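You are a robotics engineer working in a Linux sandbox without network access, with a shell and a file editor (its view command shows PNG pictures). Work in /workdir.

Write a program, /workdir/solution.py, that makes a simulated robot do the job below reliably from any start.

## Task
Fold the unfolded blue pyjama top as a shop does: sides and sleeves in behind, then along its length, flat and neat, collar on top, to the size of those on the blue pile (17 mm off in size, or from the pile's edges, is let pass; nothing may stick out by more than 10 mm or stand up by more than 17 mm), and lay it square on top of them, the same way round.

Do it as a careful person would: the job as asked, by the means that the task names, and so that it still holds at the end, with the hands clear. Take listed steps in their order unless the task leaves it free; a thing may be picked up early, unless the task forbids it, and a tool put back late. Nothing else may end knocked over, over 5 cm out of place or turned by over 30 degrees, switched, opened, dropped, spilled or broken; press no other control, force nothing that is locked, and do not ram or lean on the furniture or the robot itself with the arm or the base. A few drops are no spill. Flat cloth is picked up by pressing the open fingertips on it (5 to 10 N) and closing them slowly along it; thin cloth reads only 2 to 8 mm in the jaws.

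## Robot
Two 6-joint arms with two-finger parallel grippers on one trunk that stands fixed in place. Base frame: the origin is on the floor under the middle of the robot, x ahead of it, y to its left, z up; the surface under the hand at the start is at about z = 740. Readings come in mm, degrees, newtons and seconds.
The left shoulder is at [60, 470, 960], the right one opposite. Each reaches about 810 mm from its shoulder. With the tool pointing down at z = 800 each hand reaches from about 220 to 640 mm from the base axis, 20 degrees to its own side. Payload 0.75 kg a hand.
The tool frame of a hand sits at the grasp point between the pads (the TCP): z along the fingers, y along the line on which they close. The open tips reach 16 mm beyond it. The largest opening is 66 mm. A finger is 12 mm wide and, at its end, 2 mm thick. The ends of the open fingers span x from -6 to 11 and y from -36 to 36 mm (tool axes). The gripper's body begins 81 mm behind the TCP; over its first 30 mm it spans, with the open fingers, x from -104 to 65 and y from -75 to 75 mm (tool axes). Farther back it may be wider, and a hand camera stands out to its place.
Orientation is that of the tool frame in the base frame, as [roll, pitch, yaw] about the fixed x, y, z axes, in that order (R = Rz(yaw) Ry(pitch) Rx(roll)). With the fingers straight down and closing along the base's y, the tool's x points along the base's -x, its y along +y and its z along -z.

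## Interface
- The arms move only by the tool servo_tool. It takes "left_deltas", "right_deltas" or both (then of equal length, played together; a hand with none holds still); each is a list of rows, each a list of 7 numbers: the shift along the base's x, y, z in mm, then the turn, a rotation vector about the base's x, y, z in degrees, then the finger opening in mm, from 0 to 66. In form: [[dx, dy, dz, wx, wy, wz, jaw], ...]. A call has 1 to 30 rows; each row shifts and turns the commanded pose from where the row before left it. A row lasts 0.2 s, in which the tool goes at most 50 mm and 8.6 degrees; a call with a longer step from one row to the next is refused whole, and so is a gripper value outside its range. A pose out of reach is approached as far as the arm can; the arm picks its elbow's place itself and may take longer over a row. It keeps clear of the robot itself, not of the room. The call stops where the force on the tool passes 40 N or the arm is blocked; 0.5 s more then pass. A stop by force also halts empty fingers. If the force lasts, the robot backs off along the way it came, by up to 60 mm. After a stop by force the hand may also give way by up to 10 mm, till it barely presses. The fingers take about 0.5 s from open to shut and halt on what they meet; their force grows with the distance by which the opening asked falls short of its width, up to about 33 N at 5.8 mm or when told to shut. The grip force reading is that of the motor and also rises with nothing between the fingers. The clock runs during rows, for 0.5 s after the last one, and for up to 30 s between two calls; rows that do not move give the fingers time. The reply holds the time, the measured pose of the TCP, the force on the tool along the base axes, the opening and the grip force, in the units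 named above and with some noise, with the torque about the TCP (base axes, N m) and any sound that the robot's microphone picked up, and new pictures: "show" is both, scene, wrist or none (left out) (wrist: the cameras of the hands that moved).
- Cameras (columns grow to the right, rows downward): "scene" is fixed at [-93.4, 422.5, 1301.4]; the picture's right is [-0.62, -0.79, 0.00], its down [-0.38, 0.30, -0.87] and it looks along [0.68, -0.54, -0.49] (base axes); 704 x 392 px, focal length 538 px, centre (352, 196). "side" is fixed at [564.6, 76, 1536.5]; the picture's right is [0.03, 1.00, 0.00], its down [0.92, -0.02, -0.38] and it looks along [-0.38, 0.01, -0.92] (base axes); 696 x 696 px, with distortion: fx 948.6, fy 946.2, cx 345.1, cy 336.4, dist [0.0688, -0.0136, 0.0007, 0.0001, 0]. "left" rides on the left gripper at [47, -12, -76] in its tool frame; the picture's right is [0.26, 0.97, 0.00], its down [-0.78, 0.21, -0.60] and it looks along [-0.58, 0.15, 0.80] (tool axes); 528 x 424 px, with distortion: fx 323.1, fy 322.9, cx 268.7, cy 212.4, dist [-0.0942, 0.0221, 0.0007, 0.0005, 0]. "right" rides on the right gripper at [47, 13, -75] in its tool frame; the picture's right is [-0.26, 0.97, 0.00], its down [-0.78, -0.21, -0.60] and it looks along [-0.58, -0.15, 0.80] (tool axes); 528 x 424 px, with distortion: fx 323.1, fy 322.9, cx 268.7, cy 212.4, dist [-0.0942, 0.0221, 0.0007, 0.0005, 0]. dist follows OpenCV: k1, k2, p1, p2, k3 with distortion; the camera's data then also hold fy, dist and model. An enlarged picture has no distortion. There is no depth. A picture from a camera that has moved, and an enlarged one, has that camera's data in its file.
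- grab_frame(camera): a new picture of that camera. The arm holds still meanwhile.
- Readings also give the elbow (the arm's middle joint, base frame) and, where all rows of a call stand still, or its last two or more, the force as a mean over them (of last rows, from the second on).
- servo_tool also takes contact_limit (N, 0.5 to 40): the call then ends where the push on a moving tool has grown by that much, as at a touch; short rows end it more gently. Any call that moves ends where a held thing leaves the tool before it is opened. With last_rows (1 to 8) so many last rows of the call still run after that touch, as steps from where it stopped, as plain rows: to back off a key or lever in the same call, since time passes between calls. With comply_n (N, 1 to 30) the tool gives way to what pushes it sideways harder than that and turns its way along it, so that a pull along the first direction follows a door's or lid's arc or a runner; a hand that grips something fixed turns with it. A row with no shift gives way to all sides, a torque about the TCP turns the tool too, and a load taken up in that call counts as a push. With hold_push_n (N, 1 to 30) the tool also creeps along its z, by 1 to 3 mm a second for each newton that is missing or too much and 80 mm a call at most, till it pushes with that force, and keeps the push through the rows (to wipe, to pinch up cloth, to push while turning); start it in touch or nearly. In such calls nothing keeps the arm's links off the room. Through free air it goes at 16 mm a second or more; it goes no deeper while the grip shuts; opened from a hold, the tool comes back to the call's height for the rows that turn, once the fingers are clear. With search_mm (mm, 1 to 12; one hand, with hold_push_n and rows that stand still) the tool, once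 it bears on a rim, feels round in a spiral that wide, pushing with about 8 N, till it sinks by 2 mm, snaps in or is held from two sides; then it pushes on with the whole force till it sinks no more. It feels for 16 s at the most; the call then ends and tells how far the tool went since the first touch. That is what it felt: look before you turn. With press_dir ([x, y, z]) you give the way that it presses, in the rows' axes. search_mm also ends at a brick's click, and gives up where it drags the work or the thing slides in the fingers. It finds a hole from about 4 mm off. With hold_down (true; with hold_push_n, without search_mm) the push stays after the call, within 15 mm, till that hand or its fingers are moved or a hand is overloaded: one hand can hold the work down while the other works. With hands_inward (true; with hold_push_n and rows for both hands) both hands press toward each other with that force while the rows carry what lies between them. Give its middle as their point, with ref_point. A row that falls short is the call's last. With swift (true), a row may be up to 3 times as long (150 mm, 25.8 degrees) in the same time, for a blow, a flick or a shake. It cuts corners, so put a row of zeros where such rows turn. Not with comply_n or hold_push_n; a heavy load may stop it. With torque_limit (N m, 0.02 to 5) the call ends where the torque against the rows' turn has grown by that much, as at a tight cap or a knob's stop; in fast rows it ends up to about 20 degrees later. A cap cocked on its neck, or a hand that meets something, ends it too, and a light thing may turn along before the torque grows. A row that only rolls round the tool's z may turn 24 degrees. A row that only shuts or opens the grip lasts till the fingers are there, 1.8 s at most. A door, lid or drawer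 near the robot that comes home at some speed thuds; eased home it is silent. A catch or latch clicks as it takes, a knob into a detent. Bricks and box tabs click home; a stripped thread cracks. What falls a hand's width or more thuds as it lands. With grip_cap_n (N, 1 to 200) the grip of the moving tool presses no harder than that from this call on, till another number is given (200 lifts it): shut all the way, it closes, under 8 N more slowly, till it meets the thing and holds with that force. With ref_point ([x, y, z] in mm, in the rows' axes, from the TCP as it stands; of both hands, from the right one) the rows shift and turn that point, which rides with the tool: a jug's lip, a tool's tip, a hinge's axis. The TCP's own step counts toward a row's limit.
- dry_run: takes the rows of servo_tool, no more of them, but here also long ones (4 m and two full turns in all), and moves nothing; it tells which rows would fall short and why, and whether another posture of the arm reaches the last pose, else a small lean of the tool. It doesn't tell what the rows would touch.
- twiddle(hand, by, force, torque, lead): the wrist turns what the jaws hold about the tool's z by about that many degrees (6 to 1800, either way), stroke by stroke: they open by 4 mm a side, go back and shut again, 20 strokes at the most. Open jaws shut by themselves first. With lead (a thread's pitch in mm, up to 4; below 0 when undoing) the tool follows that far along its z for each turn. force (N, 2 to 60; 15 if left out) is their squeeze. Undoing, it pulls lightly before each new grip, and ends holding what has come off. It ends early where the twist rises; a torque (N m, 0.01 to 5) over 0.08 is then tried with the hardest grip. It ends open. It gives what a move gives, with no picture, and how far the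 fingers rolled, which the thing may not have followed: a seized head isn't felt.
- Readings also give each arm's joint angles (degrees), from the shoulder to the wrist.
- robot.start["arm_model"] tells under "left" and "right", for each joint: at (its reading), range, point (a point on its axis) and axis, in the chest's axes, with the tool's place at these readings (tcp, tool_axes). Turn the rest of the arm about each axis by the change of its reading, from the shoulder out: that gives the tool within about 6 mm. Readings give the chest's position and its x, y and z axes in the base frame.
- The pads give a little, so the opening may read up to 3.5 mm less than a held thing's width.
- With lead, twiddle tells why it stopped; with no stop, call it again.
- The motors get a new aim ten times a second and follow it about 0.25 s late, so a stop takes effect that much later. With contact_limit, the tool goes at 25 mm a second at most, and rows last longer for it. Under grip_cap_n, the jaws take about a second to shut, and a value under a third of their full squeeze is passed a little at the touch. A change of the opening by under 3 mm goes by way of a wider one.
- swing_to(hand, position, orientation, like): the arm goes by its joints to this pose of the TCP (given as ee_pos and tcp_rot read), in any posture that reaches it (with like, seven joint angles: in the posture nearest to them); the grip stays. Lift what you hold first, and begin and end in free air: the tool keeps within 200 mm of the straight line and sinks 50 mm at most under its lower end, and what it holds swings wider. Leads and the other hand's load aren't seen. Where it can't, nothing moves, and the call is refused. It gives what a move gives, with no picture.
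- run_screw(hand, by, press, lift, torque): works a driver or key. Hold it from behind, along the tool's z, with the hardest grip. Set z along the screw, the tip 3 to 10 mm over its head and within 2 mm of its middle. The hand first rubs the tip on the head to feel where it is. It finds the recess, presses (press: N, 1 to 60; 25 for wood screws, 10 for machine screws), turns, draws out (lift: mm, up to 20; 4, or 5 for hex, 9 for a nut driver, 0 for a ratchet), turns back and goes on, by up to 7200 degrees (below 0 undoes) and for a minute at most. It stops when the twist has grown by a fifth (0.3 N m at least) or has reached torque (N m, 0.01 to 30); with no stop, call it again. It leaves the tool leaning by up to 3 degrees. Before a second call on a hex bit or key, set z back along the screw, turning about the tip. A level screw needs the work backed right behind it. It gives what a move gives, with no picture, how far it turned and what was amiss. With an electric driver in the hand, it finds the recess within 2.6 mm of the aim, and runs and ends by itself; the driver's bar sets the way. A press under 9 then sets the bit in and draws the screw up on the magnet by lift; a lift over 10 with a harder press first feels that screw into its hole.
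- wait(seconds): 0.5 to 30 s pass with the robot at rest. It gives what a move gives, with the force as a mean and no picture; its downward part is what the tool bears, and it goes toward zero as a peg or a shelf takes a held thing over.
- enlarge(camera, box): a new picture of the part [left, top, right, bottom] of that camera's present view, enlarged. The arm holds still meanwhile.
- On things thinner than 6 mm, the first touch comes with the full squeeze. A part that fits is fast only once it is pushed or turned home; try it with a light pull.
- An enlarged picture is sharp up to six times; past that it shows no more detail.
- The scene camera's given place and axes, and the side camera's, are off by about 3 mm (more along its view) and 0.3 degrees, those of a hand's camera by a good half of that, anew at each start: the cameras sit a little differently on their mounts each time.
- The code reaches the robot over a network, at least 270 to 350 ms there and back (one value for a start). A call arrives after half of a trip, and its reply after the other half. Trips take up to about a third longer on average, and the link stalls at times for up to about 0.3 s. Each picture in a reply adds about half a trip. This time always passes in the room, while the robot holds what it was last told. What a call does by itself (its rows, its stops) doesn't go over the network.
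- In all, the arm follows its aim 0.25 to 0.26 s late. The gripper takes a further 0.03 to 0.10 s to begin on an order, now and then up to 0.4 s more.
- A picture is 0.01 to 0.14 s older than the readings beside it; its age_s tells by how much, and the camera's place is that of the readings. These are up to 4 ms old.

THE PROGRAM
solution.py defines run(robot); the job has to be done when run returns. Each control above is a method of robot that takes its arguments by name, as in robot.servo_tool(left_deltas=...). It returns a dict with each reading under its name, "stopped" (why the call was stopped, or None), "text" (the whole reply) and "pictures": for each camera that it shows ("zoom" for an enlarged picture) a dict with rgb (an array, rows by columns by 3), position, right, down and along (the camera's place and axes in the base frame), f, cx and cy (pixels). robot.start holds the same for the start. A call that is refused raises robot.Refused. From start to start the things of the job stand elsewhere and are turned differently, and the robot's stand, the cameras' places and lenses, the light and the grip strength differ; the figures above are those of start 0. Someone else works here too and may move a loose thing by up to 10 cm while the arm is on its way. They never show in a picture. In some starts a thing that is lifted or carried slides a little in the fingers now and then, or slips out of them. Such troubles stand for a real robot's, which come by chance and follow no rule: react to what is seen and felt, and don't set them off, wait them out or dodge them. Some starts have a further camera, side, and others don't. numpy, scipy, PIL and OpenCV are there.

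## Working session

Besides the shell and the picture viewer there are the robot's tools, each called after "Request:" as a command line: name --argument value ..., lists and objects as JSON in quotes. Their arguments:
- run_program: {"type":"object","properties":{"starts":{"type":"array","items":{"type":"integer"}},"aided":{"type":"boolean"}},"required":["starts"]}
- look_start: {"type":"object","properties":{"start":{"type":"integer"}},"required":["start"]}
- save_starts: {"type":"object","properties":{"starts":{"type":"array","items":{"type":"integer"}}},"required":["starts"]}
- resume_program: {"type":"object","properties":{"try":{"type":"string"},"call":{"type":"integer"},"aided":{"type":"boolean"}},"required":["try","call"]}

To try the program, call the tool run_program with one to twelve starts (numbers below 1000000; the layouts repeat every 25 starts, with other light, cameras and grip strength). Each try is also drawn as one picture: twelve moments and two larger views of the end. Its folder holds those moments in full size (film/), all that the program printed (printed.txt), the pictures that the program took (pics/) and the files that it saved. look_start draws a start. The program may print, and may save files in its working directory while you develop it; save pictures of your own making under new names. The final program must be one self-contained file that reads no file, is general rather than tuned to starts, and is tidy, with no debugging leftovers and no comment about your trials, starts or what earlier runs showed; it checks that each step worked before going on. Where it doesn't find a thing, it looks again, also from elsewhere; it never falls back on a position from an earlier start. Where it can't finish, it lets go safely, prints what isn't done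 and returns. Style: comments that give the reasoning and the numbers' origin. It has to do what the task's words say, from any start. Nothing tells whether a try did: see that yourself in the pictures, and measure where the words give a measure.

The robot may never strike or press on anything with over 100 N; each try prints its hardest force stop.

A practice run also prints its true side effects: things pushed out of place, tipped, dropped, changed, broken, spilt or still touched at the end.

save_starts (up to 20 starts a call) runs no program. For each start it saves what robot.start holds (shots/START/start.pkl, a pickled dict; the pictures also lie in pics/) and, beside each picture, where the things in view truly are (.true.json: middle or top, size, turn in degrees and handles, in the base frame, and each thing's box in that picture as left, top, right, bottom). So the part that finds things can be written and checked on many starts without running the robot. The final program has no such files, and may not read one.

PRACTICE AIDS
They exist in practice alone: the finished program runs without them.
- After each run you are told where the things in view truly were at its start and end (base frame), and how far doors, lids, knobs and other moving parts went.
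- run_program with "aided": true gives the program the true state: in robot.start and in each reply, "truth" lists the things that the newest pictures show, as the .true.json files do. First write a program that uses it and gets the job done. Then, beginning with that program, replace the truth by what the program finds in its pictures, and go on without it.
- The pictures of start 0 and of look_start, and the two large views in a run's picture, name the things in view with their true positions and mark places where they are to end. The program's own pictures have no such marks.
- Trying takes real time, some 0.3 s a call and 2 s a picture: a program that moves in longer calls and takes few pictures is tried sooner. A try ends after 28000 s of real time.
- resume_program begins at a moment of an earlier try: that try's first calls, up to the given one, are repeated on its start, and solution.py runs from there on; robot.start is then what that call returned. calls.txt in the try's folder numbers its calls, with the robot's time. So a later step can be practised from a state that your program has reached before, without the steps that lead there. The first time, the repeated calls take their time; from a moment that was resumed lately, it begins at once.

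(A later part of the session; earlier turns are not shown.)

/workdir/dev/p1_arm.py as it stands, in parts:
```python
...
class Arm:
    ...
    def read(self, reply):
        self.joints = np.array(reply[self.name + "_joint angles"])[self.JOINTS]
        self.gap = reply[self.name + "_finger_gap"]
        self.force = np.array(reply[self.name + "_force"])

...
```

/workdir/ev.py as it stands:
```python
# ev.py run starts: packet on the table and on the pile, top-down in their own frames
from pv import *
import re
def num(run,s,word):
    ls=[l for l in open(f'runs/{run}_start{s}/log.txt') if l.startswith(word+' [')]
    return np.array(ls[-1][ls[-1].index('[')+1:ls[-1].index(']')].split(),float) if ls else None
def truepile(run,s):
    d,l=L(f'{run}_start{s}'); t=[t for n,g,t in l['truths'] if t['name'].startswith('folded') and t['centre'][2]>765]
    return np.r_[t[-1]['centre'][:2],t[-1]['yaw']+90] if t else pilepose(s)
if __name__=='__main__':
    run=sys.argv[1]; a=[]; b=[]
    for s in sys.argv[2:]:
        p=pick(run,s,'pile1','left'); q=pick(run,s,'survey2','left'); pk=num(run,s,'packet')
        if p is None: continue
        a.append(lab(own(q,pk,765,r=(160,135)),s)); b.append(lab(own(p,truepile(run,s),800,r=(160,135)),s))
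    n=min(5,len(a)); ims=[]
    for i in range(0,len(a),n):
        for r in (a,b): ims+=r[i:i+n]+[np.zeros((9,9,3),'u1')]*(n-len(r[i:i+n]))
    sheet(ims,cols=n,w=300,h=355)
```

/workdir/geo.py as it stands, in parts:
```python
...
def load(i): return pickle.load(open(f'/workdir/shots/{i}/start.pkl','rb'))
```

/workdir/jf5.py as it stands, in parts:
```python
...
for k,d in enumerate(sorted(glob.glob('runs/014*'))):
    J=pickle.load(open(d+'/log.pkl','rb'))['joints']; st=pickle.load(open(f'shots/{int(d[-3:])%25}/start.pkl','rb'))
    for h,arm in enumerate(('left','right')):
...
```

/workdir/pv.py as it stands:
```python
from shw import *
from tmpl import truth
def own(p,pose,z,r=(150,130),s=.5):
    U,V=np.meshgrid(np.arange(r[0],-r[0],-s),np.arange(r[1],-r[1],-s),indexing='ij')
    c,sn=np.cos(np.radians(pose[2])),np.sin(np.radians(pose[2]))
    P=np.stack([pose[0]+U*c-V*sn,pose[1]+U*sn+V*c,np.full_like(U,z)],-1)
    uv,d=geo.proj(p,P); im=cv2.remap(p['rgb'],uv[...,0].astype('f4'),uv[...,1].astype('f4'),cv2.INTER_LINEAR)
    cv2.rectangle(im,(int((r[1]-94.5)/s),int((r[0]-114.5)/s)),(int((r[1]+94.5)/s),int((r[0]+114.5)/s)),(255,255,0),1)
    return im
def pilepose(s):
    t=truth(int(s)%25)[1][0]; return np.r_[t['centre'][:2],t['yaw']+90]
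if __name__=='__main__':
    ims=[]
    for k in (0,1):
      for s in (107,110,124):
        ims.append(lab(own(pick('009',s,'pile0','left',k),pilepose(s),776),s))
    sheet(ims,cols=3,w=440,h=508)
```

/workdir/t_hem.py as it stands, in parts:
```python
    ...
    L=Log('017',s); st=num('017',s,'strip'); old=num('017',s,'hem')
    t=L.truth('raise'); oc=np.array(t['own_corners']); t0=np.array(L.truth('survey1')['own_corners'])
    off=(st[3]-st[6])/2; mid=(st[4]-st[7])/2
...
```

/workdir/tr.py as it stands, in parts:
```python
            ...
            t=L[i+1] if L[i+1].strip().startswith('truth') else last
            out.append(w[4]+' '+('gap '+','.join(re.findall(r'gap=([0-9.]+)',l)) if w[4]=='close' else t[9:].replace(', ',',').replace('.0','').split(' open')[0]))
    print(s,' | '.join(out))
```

Request:
run_program --starts '[400,401,402,407,408,412,414,416,419,420]' --aided true

```text
start 400: the program ran to its end; ended at 147 s after 61 calls; force stops 0; side effects: none; picture: runs/018_start400/film.png
truly, at the start (base frame, mm): unfolded blue pyjama top middle [436.0, 49.0, 742.0], its own corners (two of the hem, then the upper outer ends) [[648.0, 240.0, 742.0], [684.0, -91.0, 742.0], [349.0, -214.0, 743.0], [295.0, 288.0, 743.0]], the middle of its top edge [234.0, 27.0, 742.0], 100% lying open; folded blue pyjama top middle [361.0, 475.0, 771.0], turned -84.0 degrees; folded blue pyjama top middle [361.0, 482.0, 750.0], turned -87.0 degrees; parcel leaflet middle [641.0, 520.0, 873.0], turned 90.0 degrees
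truly, at the end (base frame, mm): unfolded blue pyjama top middle [360.0, 477.0, 796.0], its own corners (two of the hem, then the upper outer ends) [[413.0, 562.0, 787.0], [448.0, 414.0, 788.0], [372.0, 528.0, 798.0], [395.0, 476.0, 786.0]], the middle of its top edge [466.0, 517.0, 783.0], 28% lying open; folded blue pyjama top middle [361.0, 475.0, 771.0], turned -84.0 degrees; folded blue pyjama top middle [361.0, 482.0, 750.0], turned -87.0 degrees; parcel leaflet middle [641.0, 520.0, 873.0], turned 90.0 degrees
truly, parts that move: small brown box left top flap turns from 90 (shut) to 0 (open) degrees: 0 at the start, 0 to 0 on the way, 0 at the end; small brown box front top flap turns from 90 (shut) to 0 (open) degrees: 0 at the start, 0 to 0 on the way, 0 at the end; small brown box back top flap turns from 90 (shut) to 0 (open) degrees: 0 at the start, 0 to 0 on the way, 0 at the end; small brown box right top flap turns from 90 (shut) to 0 (open) degrees: -0 at the start, -0 to -0 on the way, -0 at the end; small brown box left wall turns from 90 (shut) to 0 (open) degrees: 2 at the start, 2 to 2 on the way, 2 at the end; small brown box back wall turns from 90 (shut) to 0 (open) degrees: 178 at the start, 178 to 178 on the way, 178 at the end

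start 401: the program ran to its end; ended at 143 s after 61 calls; force stops 0; side effects: none; picture: runs/018_start401/film.png
truly, at the start (base frame, mm): unfolded blue pyjama top middle [436.0, -69.0, 742.0], its own corners (two of the hem, then the upper outer ends) [[628.0, 142.0, 742.0], [697.0, -184.0, 742.0], [376.0, -339.0, 743.0], [273.0, 154.0, 742.0]], the middle of its top edge [238.0, -110.0, 742.0], 100% lying open; folded blue pyjama top middle [328.0, 397.0, 771.0], turned -67.0 degrees; folded blue pyjama top middle [325.0, 400.0, 750.0], turned -70.0 degrees
truly, at the end (base frame, mm): unfolded blue pyjama top middle [325.0, 400.0, 796.0], its own corners (two of the hem, then the upper outer ends) [[338.0, 507.0, 786.0], [427.0, 367.0, 787.0], [343.0, 440.0, 787.0], [340.0, 465.0, 786.0]], the middle of its top edge [420.0, 463.0, 783.0], 30% lying open; folded blue pyjama top middle [328.0, 397.0, 771.0], turned -67.0 degrees; folded blue pyjama top middle [325.0, 400.0, 750.0], turned -70.0 degrees; parcel leaflet middle [591.0, 420.0, 873.0], turned 90.0 degrees
truly, parts that move: small brown box back top flap turns from 90 (shut) to 0 (open) degrees: 0 at the start, 0 to 0 on the way, 0 at the end; small brown box right top flap turns from 90 (shut) to 0 (open) degrees: -0 at the start, -0 to -0 on the way, -0 at the end; small brown box left top flap turns from 90 (shut) to 0 (open) degrees: 0 at the start, 0 to 0 on the way, 0 at the end; small brown box front top flap turns from 90 (shut) to 0 (open) degrees: 0 at the start, 0 to 0 on the way, 0 at the end; small brown box back wall turns from 90 (shut) to 0 (open) degrees: 178 at the start, 178 to 178 on the way, 178 at the end; small brown box right wall turns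 from 90 (shut) to 0 (open) degrees: 2 at the start, 2 to 2 on the way, 2 at the end; small brown box left wall turns from 90 (shut) to 0 (open) degrees: 2 at the start, 2 to 2 on the way, 2 at the end

start 402: the program ran to its end; ended at 130 s after 55 calls; force stops 0; side effects: none; picture: runs/018_start402/film.png
truly, at the start (base frame, mm): unfolded blue pyjama top middle [437.0, -27.0, 742.0], its own corners (two of the hem, then the upper outer ends) [[647.0, 166.0, 742.0], [687.0, -164.0, 742.0], [354.0, -291.0, 743.0], [292.0, 210.0, 743.0]], the middle of its top edge [236.0, -52.0, 742.0], 100% lying open; folded blue pyjama top middle [332.0, 406.0, 771.0], turned -115.0 degrees; folded blue pyjama top middle [330.0, 415.0, 750.0], turned -118.0 degrees
truly, at the end (base frame, mm): unfolded blue pyjama top middle [324.0, 396.0, 795.0], its own corners (two of the hem, then the upper outer ends) [[417.0, 441.0, 788.0], [369.0, 278.0, 783.0], [363.0, 298.0, 787.0], [390.0, 478.0, 808.0]], the middle of its top edge [433.0, 373.0, 783.0], 30% lying open; folded blue pyjama top middle [332.0, 406.0, 771.0], turned -115.0 degrees; folded blue pyjama top middle [330.0, 415.0, 750.0], turned -118.0 degrees; parcel leaflet middle [591.0, 470.0, 873.0], turned 90.0 degrees
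truly, parts that move: small brown box back top flap turns from 90 (shut) to 0 (open) degrees: 0 at the start, 0 to 0 on the way, 0 at the end; small brown box right top flap turns from 90 (shut) to 0 (open) degrees: -0 at the start, -0 to -0 on the way, -0 at the end; small brown box front top flap turns from 90 (shut) to 0 (open) degrees: 0 at the start, 0 to 0 on the way, 0 at the end; small brown box left top flap turns from 90 (shut) to 0 (open) degrees: 0 at the start, 0 to 0 on the way, 0 at the end; small brown box back wall turns from 90 (shut) to 0 (open) degrees: 178 at the start, 178 to 178 on the way, 178 at the end; small brown box left wall turns from 90 (shut) to 0 (open) degrees: 2 at the start, 2 to 2 on the way, 2 at the end

start 407: the program ran to its end; ended at 132 s after 55 calls; force stops 0; side effects: pyjama top is still touched; picture: runs/018_start407/film.png
truly, at the start (base frame, mm): unfolded blue pyjama top middle [420.0, -24.0, 742.0], its own corners (two of the hem, then the upper outer ends) [[613.0, 186.0, 742.0], [680.0, -141.0, 742.0], [359.0, -295.0, 743.0], [256.0, 199.0, 743.0]], the middle of its top edge [221.0, -65.0, 742.0], 100% lying open; folded blue pyjama top middle [326.0, 400.0, 771.0], turned -75.0 degrees; folded blue pyjama top middle [325.0, 409.0, 750.0], turned -78.0 degrees
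truly, at the end (base frame, mm): unfolded blue pyjama top middle [324.0, 446.0, 884.0], its own corners (two of the hem, then the upper outer ends) [[352.0, 436.0, 1053.0], [285.0, 482.0, 877.0], [345.0, 462.0, 841.0], [293.0, 432.0, 794.0]], the middle of its top edge [377.0, 526.0, 771.0], 16% lying open; folded blue pyjama top middle [326.0, 400.0, 771.0], turned -75.0 degrees; folded blue pyjama top middle [325.0, 409.0, 750.0], turned -78.0 degrees; parcel leaflet middle [591.0, 470.0, 873.0], turned 90.0 degrees
truly, parts that move: small brown box back top flap turns from 90 (shut) to 0 (open) degrees: 0 at the start, 0 to 0 on the way, 0 at the end; small brown box right top flap turns from 90 (shut) to 0 (open) degrees: -0 at the start, -0 to -0 on the way, -0 at the end; small brown box front top flap turns from 90 (shut) to 0 (open) degrees: 0 at the start, 0 to 0 on the way, 0 at the end; small brown box left top flap turns from 90 (shut) to 0 (open) degrees: 0 at the start, 0 to 0 on the way, 0 at the end; small brown box back wall turns from 90 (shut) to 0 (open) degrees: 178 at the start, 178 to 178 on the way, 178 at the end; small brown box left wall turns from 90 (shut) to 0 (open) degrees: 2 at the start, 2 to 2 on the way, 2 at the end

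start 408: the program ran to its end; ended at 127 s after 55 calls; force stops 0; side effects: none; picture: runs/018_start408/film.png
truly, at the start (base frame, mm): unfolded blue pyjama top middle [429.0, -53.0, 742.0], its own corners (two of the hem, then the upper outer ends) [[643.0, 136.0, 742.0], [676.0, -195.0, 742.0], [341.0, -315.0, 743.0], [289.0, 187.0, 743.0]], the middle of its top edge [227.0, -73.0, 742.0], 100% lying open; folded blue pyjama top middle [386.0, 369.0, 771.0], turned -97.0 degrees; folded blue pyjama top middle [385.0, 366.0, 750.0], turned -100.0 degrees
truly, at the end (base frame, mm): unfolded blue pyjama top middle [398.0, 369.0, 798.0], its own corners (two of the hem, then the upper outer ends) [[458.0, 448.0, 787.0], [476.0, 308.0, 786.0], [410.0, 416.0, 798.0], [475.0, 376.0, 789.0]], the middle of its top edge [503.0, 384.0, 778.0], 25% lying open; folded blue pyjama top middle [387.0, 369.0, 771.0], turned -97.0 degrees; folded blue pyjama top middle [385.0, 366.0, 750.0], turned -100.0 degrees; parcel leaflet middle [641.0, 420.0, 873.0], turned 90.0 degrees
truly, parts that move: small brown box left top flap turns from 90 (shut) to 0 (open) degrees: 0 at the start, 0 to 0 on the way, 0 at the end; small brown box front top flap turns from 90 (shut) to 0 (open) degrees: 0 at the start, 0 to 0 on the way, 0 at the end; small brown box back top flap turns from 90 (shut) to 0 (open) degrees: 0 at the start, 0 to 0 on the way, 0 at the end; small brown box right top flap turns from 90 (shut) to 0 (open) degrees: -0 at the start, -0 to -0 on the way, -0 at the end; small brown box back wall turns from 90 (shut) to 0 (open) degrees: 178 at the start, 178 to 178 on the way, 178 at the end; small brown box right wall turns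 from 90 (shut) to 0 (open) degrees: 2 at the start, 2 to 2 on the way, 2 at the end; small brown box left wall turns from 90 (shut) to 0 (open) degrees: 2 at the start, 2 to 2 on the way, 2 at the end

start 412: the program ran to its end; ended at 127 s after 55 calls; force stops 0; side effects: none; picture: runs/018_start412/film.png
truly, at the start (base frame, mm): unfolded blue pyjama top middle [409.0, -23.0, 742.0], its own corners (two of the hem, then the upper outer ends) [[626.0, 163.0, 742.0], [654.0, -169.0, 742.0], [315.0, -284.0, 743.0], [273.0, 219.0, 743.0]], the middle of its top edge [207.0, -40.0, 742.0], 100% lying open; folded blue pyjama top middle [327.0, 446.0, 771.0], turned -105.0 degrees; folded blue pyjama top middle [325.0, 448.0, 750.0], turned -107.0 degrees
truly, at the end (base frame, mm): unfolded blue pyjama top middle [327.0, 412.0, 789.0], its own corners (two of the hem, then the upper outer ends) [[391.0, 278.0, 776.0], [254.0, 254.0, 747.0], [379.0, 508.0, 807.0], [367.0, 527.0, 790.0]], the middle of its top edge [415.0, 438.0, 783.0], 33% lying open; folded blue pyjama top middle [327.0, 446.0, 771.0], turned -105.0 degrees; folded blue pyjama top middle [325.0, 448.0, 750.0], turned -107.0 degrees; parcel leaflet middle [591.0, 470.0, 873.0], turned 90.0 degrees
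truly, parts that move: small brown box back top flap turns from 90 (shut) to 0 (open) degrees: 0 at the start, 0 to 0 on the way, 0 at the end; small brown box right top flap turns from 90 (shut) to 0 (open) degrees: -0 at the start, -0 to -0 on the way, -0 at the end; small brown box front top flap turns from 90 (shut) to 0 (open) degrees: 0 at the start, 0 to 0 on the way, 0 at the end; small brown box left top flap turns from 90 (shut) to 0 (open) degrees: 0 at the start, 0 to 0 on the way, 0 at the end; small brown box back wall turns from 90 (shut) to 0 (open) degrees: 178 at the start, 178 to 178 on the way, 178 at the end; small brown box left wall turns from 90 (shut) to 0 (open) degrees: 2 at the start, 2 to 2 on the way, 2 at the end

start 414: the program ran to its end; ended at 129 s after 55 calls; force stops 0; side effects: none; picture: runs/018_start414/film.png
truly, at the start (base frame, mm): unfolded blue pyjama top middle [474.0, -83.0, 742.0], its own corners (two of the hem, then the upper outer ends) [[715.0, 70.0, 742.0], [695.0, -262.0, 742.0], [345.0, -328.0, 743.0], [374.0, 176.0, 743.0]], the middle of its top edge [271.0, -71.0, 742.0], 100% lying open; folded blue pyjama top middle [348.0, 359.0, 771.0], turned -86.0 degrees; folded blue pyjama top middle [349.0, 364.0, 750.0], turned -88.0 degrees
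truly, at the end (base frame, mm): unfolded blue pyjama top middle [346.0, 364.0, 797.0], its own corners (two of the hem, then the upper outer ends) [[408.0, 459.0, 785.0], [441.0, 288.0, 789.0], [419.0, 318.0, 787.0], [376.0, 430.0, 787.0]], the middle of its top edge [452.0, 399.0, 783.0], 28% lying open; folded blue pyjama top middle [348.0, 359.0, 771.0], turned -86.0 degrees; folded blue pyjama top middle [349.0, 364.0, 750.0], turned -88.0 degrees; parcel leaflet middle [641.0, 420.0, 873.0], turned 90.0 degrees
truly, parts that move: small brown box back top flap turns from 90 (shut) to 0 (open) degrees: 0 at the start, 0 to 0 on the way, 0 at the end; small brown box back wall turns from 90 (shut) to 0 (open) degrees: 178 at the start, 178 to 178 on the way, 178 at the end; small brown box right wall turns from 90 (shut) to 0 (open) degrees: 2 at the start, 2 to 2 on the way, 2 at the end; small brown box front top flap turns from 90 (shut) to 0 (open) degrees: 0 at the start, 0 to 0 on the way, 0 at the end; small brown box right top flap turns from 90 (shut) to 0 (open) degrees: -0 at the start, -0 to -0 on the way, -0 at the end; small brown box left top flap turns from 90 (shut) to 0 (open) degrees: 0 at the start, 0 to 0 on the way, 0 at the end

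start 416: the program ran to its end; ended at 133 s after 55 calls; force stops 0; side effects: none; picture: runs/018_start416/film.png
truly, at the start (base frame, mm): unfolded blue pyjama top middle [432.0, 18.0, 742.0], its own corners (two of the hem, then the upper outer ends) [[633.0, 220.0, 742.0], [688.0, -109.0, 742.0], [360.0, -250.0, 743.0], [278.0, 248.0, 743.0]], the middle of its top edge [232.0, -15.0, 742.0], 100% lying open; folded blue pyjama top middle [329.0, 463.0, 771.0], turned -109.0 degrees; folded blue pyjama top middle [327.0, 468.0, 750.0], turned -111.0 degrees; parcel leaflet middle [592.0, 520.0, 873.0], turned 90.0 degrees
truly, at the end (base frame, mm): unfolded blue pyjama top middle [330.0, 408.0, 786.0], its own corners (two of the hem, then the upper outer ends) [[412.0, 319.0, 753.0], [283.0, 258.0, 745.0], [387.0, 339.0, 791.0], [374.0, 430.0, 782.0]], the middle of its top edge [429.0, 448.0, 786.0], 34% lying open; folded blue pyjama top middle [329.0, 463.0, 771.0], turned -109.0 degrees; folded blue pyjama top middle [327.0, 468.0, 750.0], turned -111.0 degrees; parcel leaflet middle [592.0, 520.0, 873.0], turned 90.0 degrees
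truly, parts that move: small brown box back top flap turns from 90 (shut) to 0 (open) degrees: 0 at the start, 0 to 0 on the way, 0 at the end; small brown box front top flap turns from 90 (shut) to 0 (open) degrees: 0 at the start, 0 to 0 on the way, 0 at the end; small brown box right top flap turns from 90 (shut) to 0 (open) degrees: -0 at the start, -0 to -0 on the way, -0 at the end; small brown box left top flap turns from 90 (shut) to 0 (open) degrees: 0 at the start, 0 to 0 on the way, 0 at the end; small brown box left wall turns from 90 (shut) to 0 (open) degrees: 2 at the start, 2 to 2 on the way, 2 at the end; small brown box back wall turns from 90 (shut) to 0 (open) degrees: 178 at the start, 178 to 178 on the way, 178 at the end

start 419: the program ran to its end; ended at 128 s after 55 calls; force stops 0; side effects: none; picture: runs/018_start419/film.png
truly, at the start (base frame, mm): unfolded blue pyjama top middle [441.0, -62.0, 742.0], its own corners (two of the hem, then the upper outer ends) [[645.0, 137.0, 742.0], [695.0, -192.0, 742.0], [365.0, -329.0, 743.0], [289.0, 170.0, 743.0]], the middle of its top edge [240.0, -93.0, 742.0], 100% lying open; folded blue pyjama top middle [394.0, 370.0, 771.0], turned -95.0 degrees; folded blue pyjama top middle [392.0, 369.0, 750.0], turned -98.0 degrees
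truly, at the end (base frame, mm): unfolded blue pyjama top middle [398.0, 339.0, 788.0], its own corners (two of the hem, then the upper outer ends) [[493.0, 269.0, 750.0], [371.0, 155.0, 748.0], [413.0, 448.0, 806.0], [438.0, 471.0, 782.0]], the middle of its top edge [504.0, 408.0, 783.0], 34% lying open; folded blue pyjama top middle [394.0, 370.0, 771.0], turned -95.0 degrees; folded blue pyjama top middle [392.0, 369.0, 750.0], turned -98.0 degrees; parcel leaflet middle [641.0, 420.0, 873.0], turned 90.0 degrees
truly, parts that move: small brown box back top flap turns from 90 (shut) to 0 (open) degrees: 0 at the start, 0 to 0 on the way, 0 at the end; small brown box back wall turns from 90 (shut) to 0 (open) degrees: 178 at the start, 178 to 178 on the way, 178 at the end; small brown box right wall turns from 90 (shut) to 0 (open) degrees: 2 at the start, 2 to 2 on the way, 2 at the end; small brown box front top flap turns from 90 (shut) to 0 (open) degrees: 0 at the start, 0 to 0 on the way, 0 at the end; small brown box right top flap turns from 90 (shut) to 0 (open) degrees: -0 at the start, -0 to -0 on the way, -0 at the end; small brown box left top flap turns from 90 (shut) to 0 (open) degrees: 0 at the start, 0 to 0 on the way, 0 at the end

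start 420: the program ran to its end; ended at 129 s after 55 calls; force stops 0; side effects: none; picture: runs/018_start420/film.png
truly, at the start (base frame, mm): unfolded blue pyjama top middle [415.0, -1.0, 742.0], its own corners (two of the hem, then the upper outer ends) [[627.0, 190.0, 742.0], [663.0, -142.0, 742.0], [328.0, -264.0, 743.0], [274.0, 238.0, 743.0]], the middle of its top edge [213.0, -22.0, 742.0], 100% lying open; folded blue pyjama top middle [326.0, 378.0, 771.0], turned -93.0 degrees; folded blue pyjama top middle [324.0, 378.0, 750.0], turned -96.0 degrees
truly, at the end (base frame, mm): unfolded blue pyjama top middle [319.0, 376.0, 797.0], its own corners (two of the hem, then the upper outer ends) [[395.0, 443.0, 788.0], [391.0, 296.0, 787.0], [341.0, 432.0, 802.0], [374.0, 419.0, 789.0]], the middle of its top edge [431.0, 388.0, 783.0], 27% lying open; folded blue pyjama top middle [326.0, 378.0, 771.0], turned -93.0 degrees; folded blue pyjama top middle [324.0, 378.0, 750.0], turned -96.0 degrees; parcel leaflet middle [591.0, 470.0, 873.0], turned 90.0 degrees
truly, parts that move: small brown box back top flap turns from 90 (shut) to 0 (open) degrees: 0 at the start, 0 to 0 on the way, 0 at the end; small brown box right top flap turns from 90 (shut) to 0 (open) degrees: -0 at the start, -0 to -0 on the way, -0 at the end; small brown box front top flap turns from 90 (shut) to 0 (open) degrees: 0 at the start, 0 to 0 on the way, 0 at the end; small brown box left top flap turns from 90 (shut) to 0 (open) degrees: 0 at the start, 0 to 0 on the way, 0 at the end; small brown box back wall turns from 90 (shut) to 0 (open) degrees: 178 at the start, 178 to 178 on the way, 178 at the end; small brown box right wall turns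 from 90 (shut) to 0 (open) degrees: 2 at the start, 2 to 2 on the way, 2 at the end; small brown box left wall turns from 90 (shut) to 0 (open) degrees: 2 at the start, 2 to 2 on the way, 2 at the end
```

```bash
cd /workdir; cat > st.py <<'E'
# st.py run: one line a start
import sys,glob,pickle,re,numpy as np
from ev import num
run=sys.argv[1]
for d in sorted(glob.glob(f'runs/{run}_start*'),key=lambda d:int(d.split('start')[1])):
    s=d.split('start')[1]; txt=open(d+'/log.txt').read(); l=pickle.load(open(d+'/log.pkl','rb')); T={}
    for n,g,t in l['truths']:
        if t['name'].startswith('unf') and 'own_corners' in t: T[g]=t
    gaps=[','.join(re.findall(r'gap=([0-9.]+)',x)) for x in txt.split('\n') if len(x.split())>4 and x[0]=='#' and x.split()[4] in('close','hang')]
    o=f"{s} g {' '.join(gaps)}"
    st=num(run,s,'strip'); pk=num(run,s,'packet'); pl=num(run,s,'placed')
    if st is not None: o+=f' | st {st[2:].round().astype(int)}'
    if 'survey2' in T and pk is not None:
        t=T['survey2']; oc=np.array(t['own_corners']); h=oc[:2,:2].mean(0); u=np.array([np.cos(np.radians(pk[2])),np.sin(np.radians(pk[2]))]); nk=np.array(t['neck'][:2])-h
        o+=f" | pk {pk[3]:.0f}x{pk[4]:.0f} nk {nk@u:.0f},{nk@[-u[1],u[0]]:.0f} top {t['top_z']:.0f}"
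    if pl is not None: o+=f" | pl {pl.round().astype(int)} top "+' '.join(f"{T[k]['top_z']:.0f}" for k in('pile1','pile3') if k in T)
    P=[t for n,g,t in l['truths'] if t['name'].startswith('folded') and t['centre'][2]>765]
    if P: o+=f" pile {np.linalg.norm(np.subtract(P[-1]['centre'],P[0]['centre'])):.0f}"
    if 'Traceback' in txt or 'STOP' in txt: o+=' !! '+txt.strip().split('\n')[-1][:90]
    print(re.sub(r'\[ +','[',re.sub(' +',' ',o)))
E
python3 st.py 018; python3 ev.py 018 400 401 402 407 408 412 414 416 419 420
```

```text
400 g 1.9,2.1 2.7 3.7,4.0 7.4 6.6 | st [-1 90 83 85 84 85 88] | pk 233x182 nk 44,4 top 775 | pl [4 8 6 230 192] top 829 829 pile 0
401 g 1.8,2.6 2.3 4.2,3.9 7.0 6.5 | st [2 101 92 95 87 84 88] | pk 237x193 nk 48,-5 top 781 | pl [9 -2 1 232 195] top 829 829 pile 0
402 g 2.2,2.2 3.8,3.5 9.0 8.0 | st [0 102 90 85 91 90 91] | pk 235x194 nk 35,-2 top 778 | pl [5 -10 3 224 201] top 831 830 pile 0
407 g 2.2,2.2 3.7,2.8 8.1 7.4 | st [0 93 85 81 77 79 80] | pk 229x174 nk 36,2 top 782 | pl [1 -4 -2 204 165] top 1126 1126 pile 0
408 g 2.3,2.5 4.4,3.0 8.2 7.2 | st [-1 96 84 86 69 79 81] | pk 228x176 nk 36,-0 top 782 | pl [3 2 5 231 178] top 830 828 pile 1
412 g 2.3,2.0 3.3,4.0 7.9 7.3 | st [-2 80 77 81 64 79 86] | pk 232x167 nk 45,10 top 780 | pl [-11 -3 7 220 180] top 827 826 pile 0
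414 g 2.2,2.6 4.4,3.1 8.8 7.7 | st [0 104 92 87 88 93 90] | pk 230x196 nk 24,8 top 782 | pl [-1 2 0 219 204] top 837 836 pile 0
416 g 2.3,2.3 4.0,4.3 6.6 5.3 | st [-2 96 84 88 71 78 87] | pk 227x177 nk 36,15 top 780 | pl [3 -9 4 218 185] top 819 817 pile 0
419 g 3.0,2.0 4.0,3.8 7.8 7.5 | st [1 93 84 87 78 80 86] | pk 240x179 nk 52,21 top 778 | pl [0 -4 -1 210 163] top 823 822 pile 0
420 g 2.0,2.0 3.8,3.8 7.8 6.5 | st [-2 103 93 82 75 80 83] | pk 225x183 nk 32,13 top 793 | pl [-2 -3 4 234 196] top 829 826 pile 0
```

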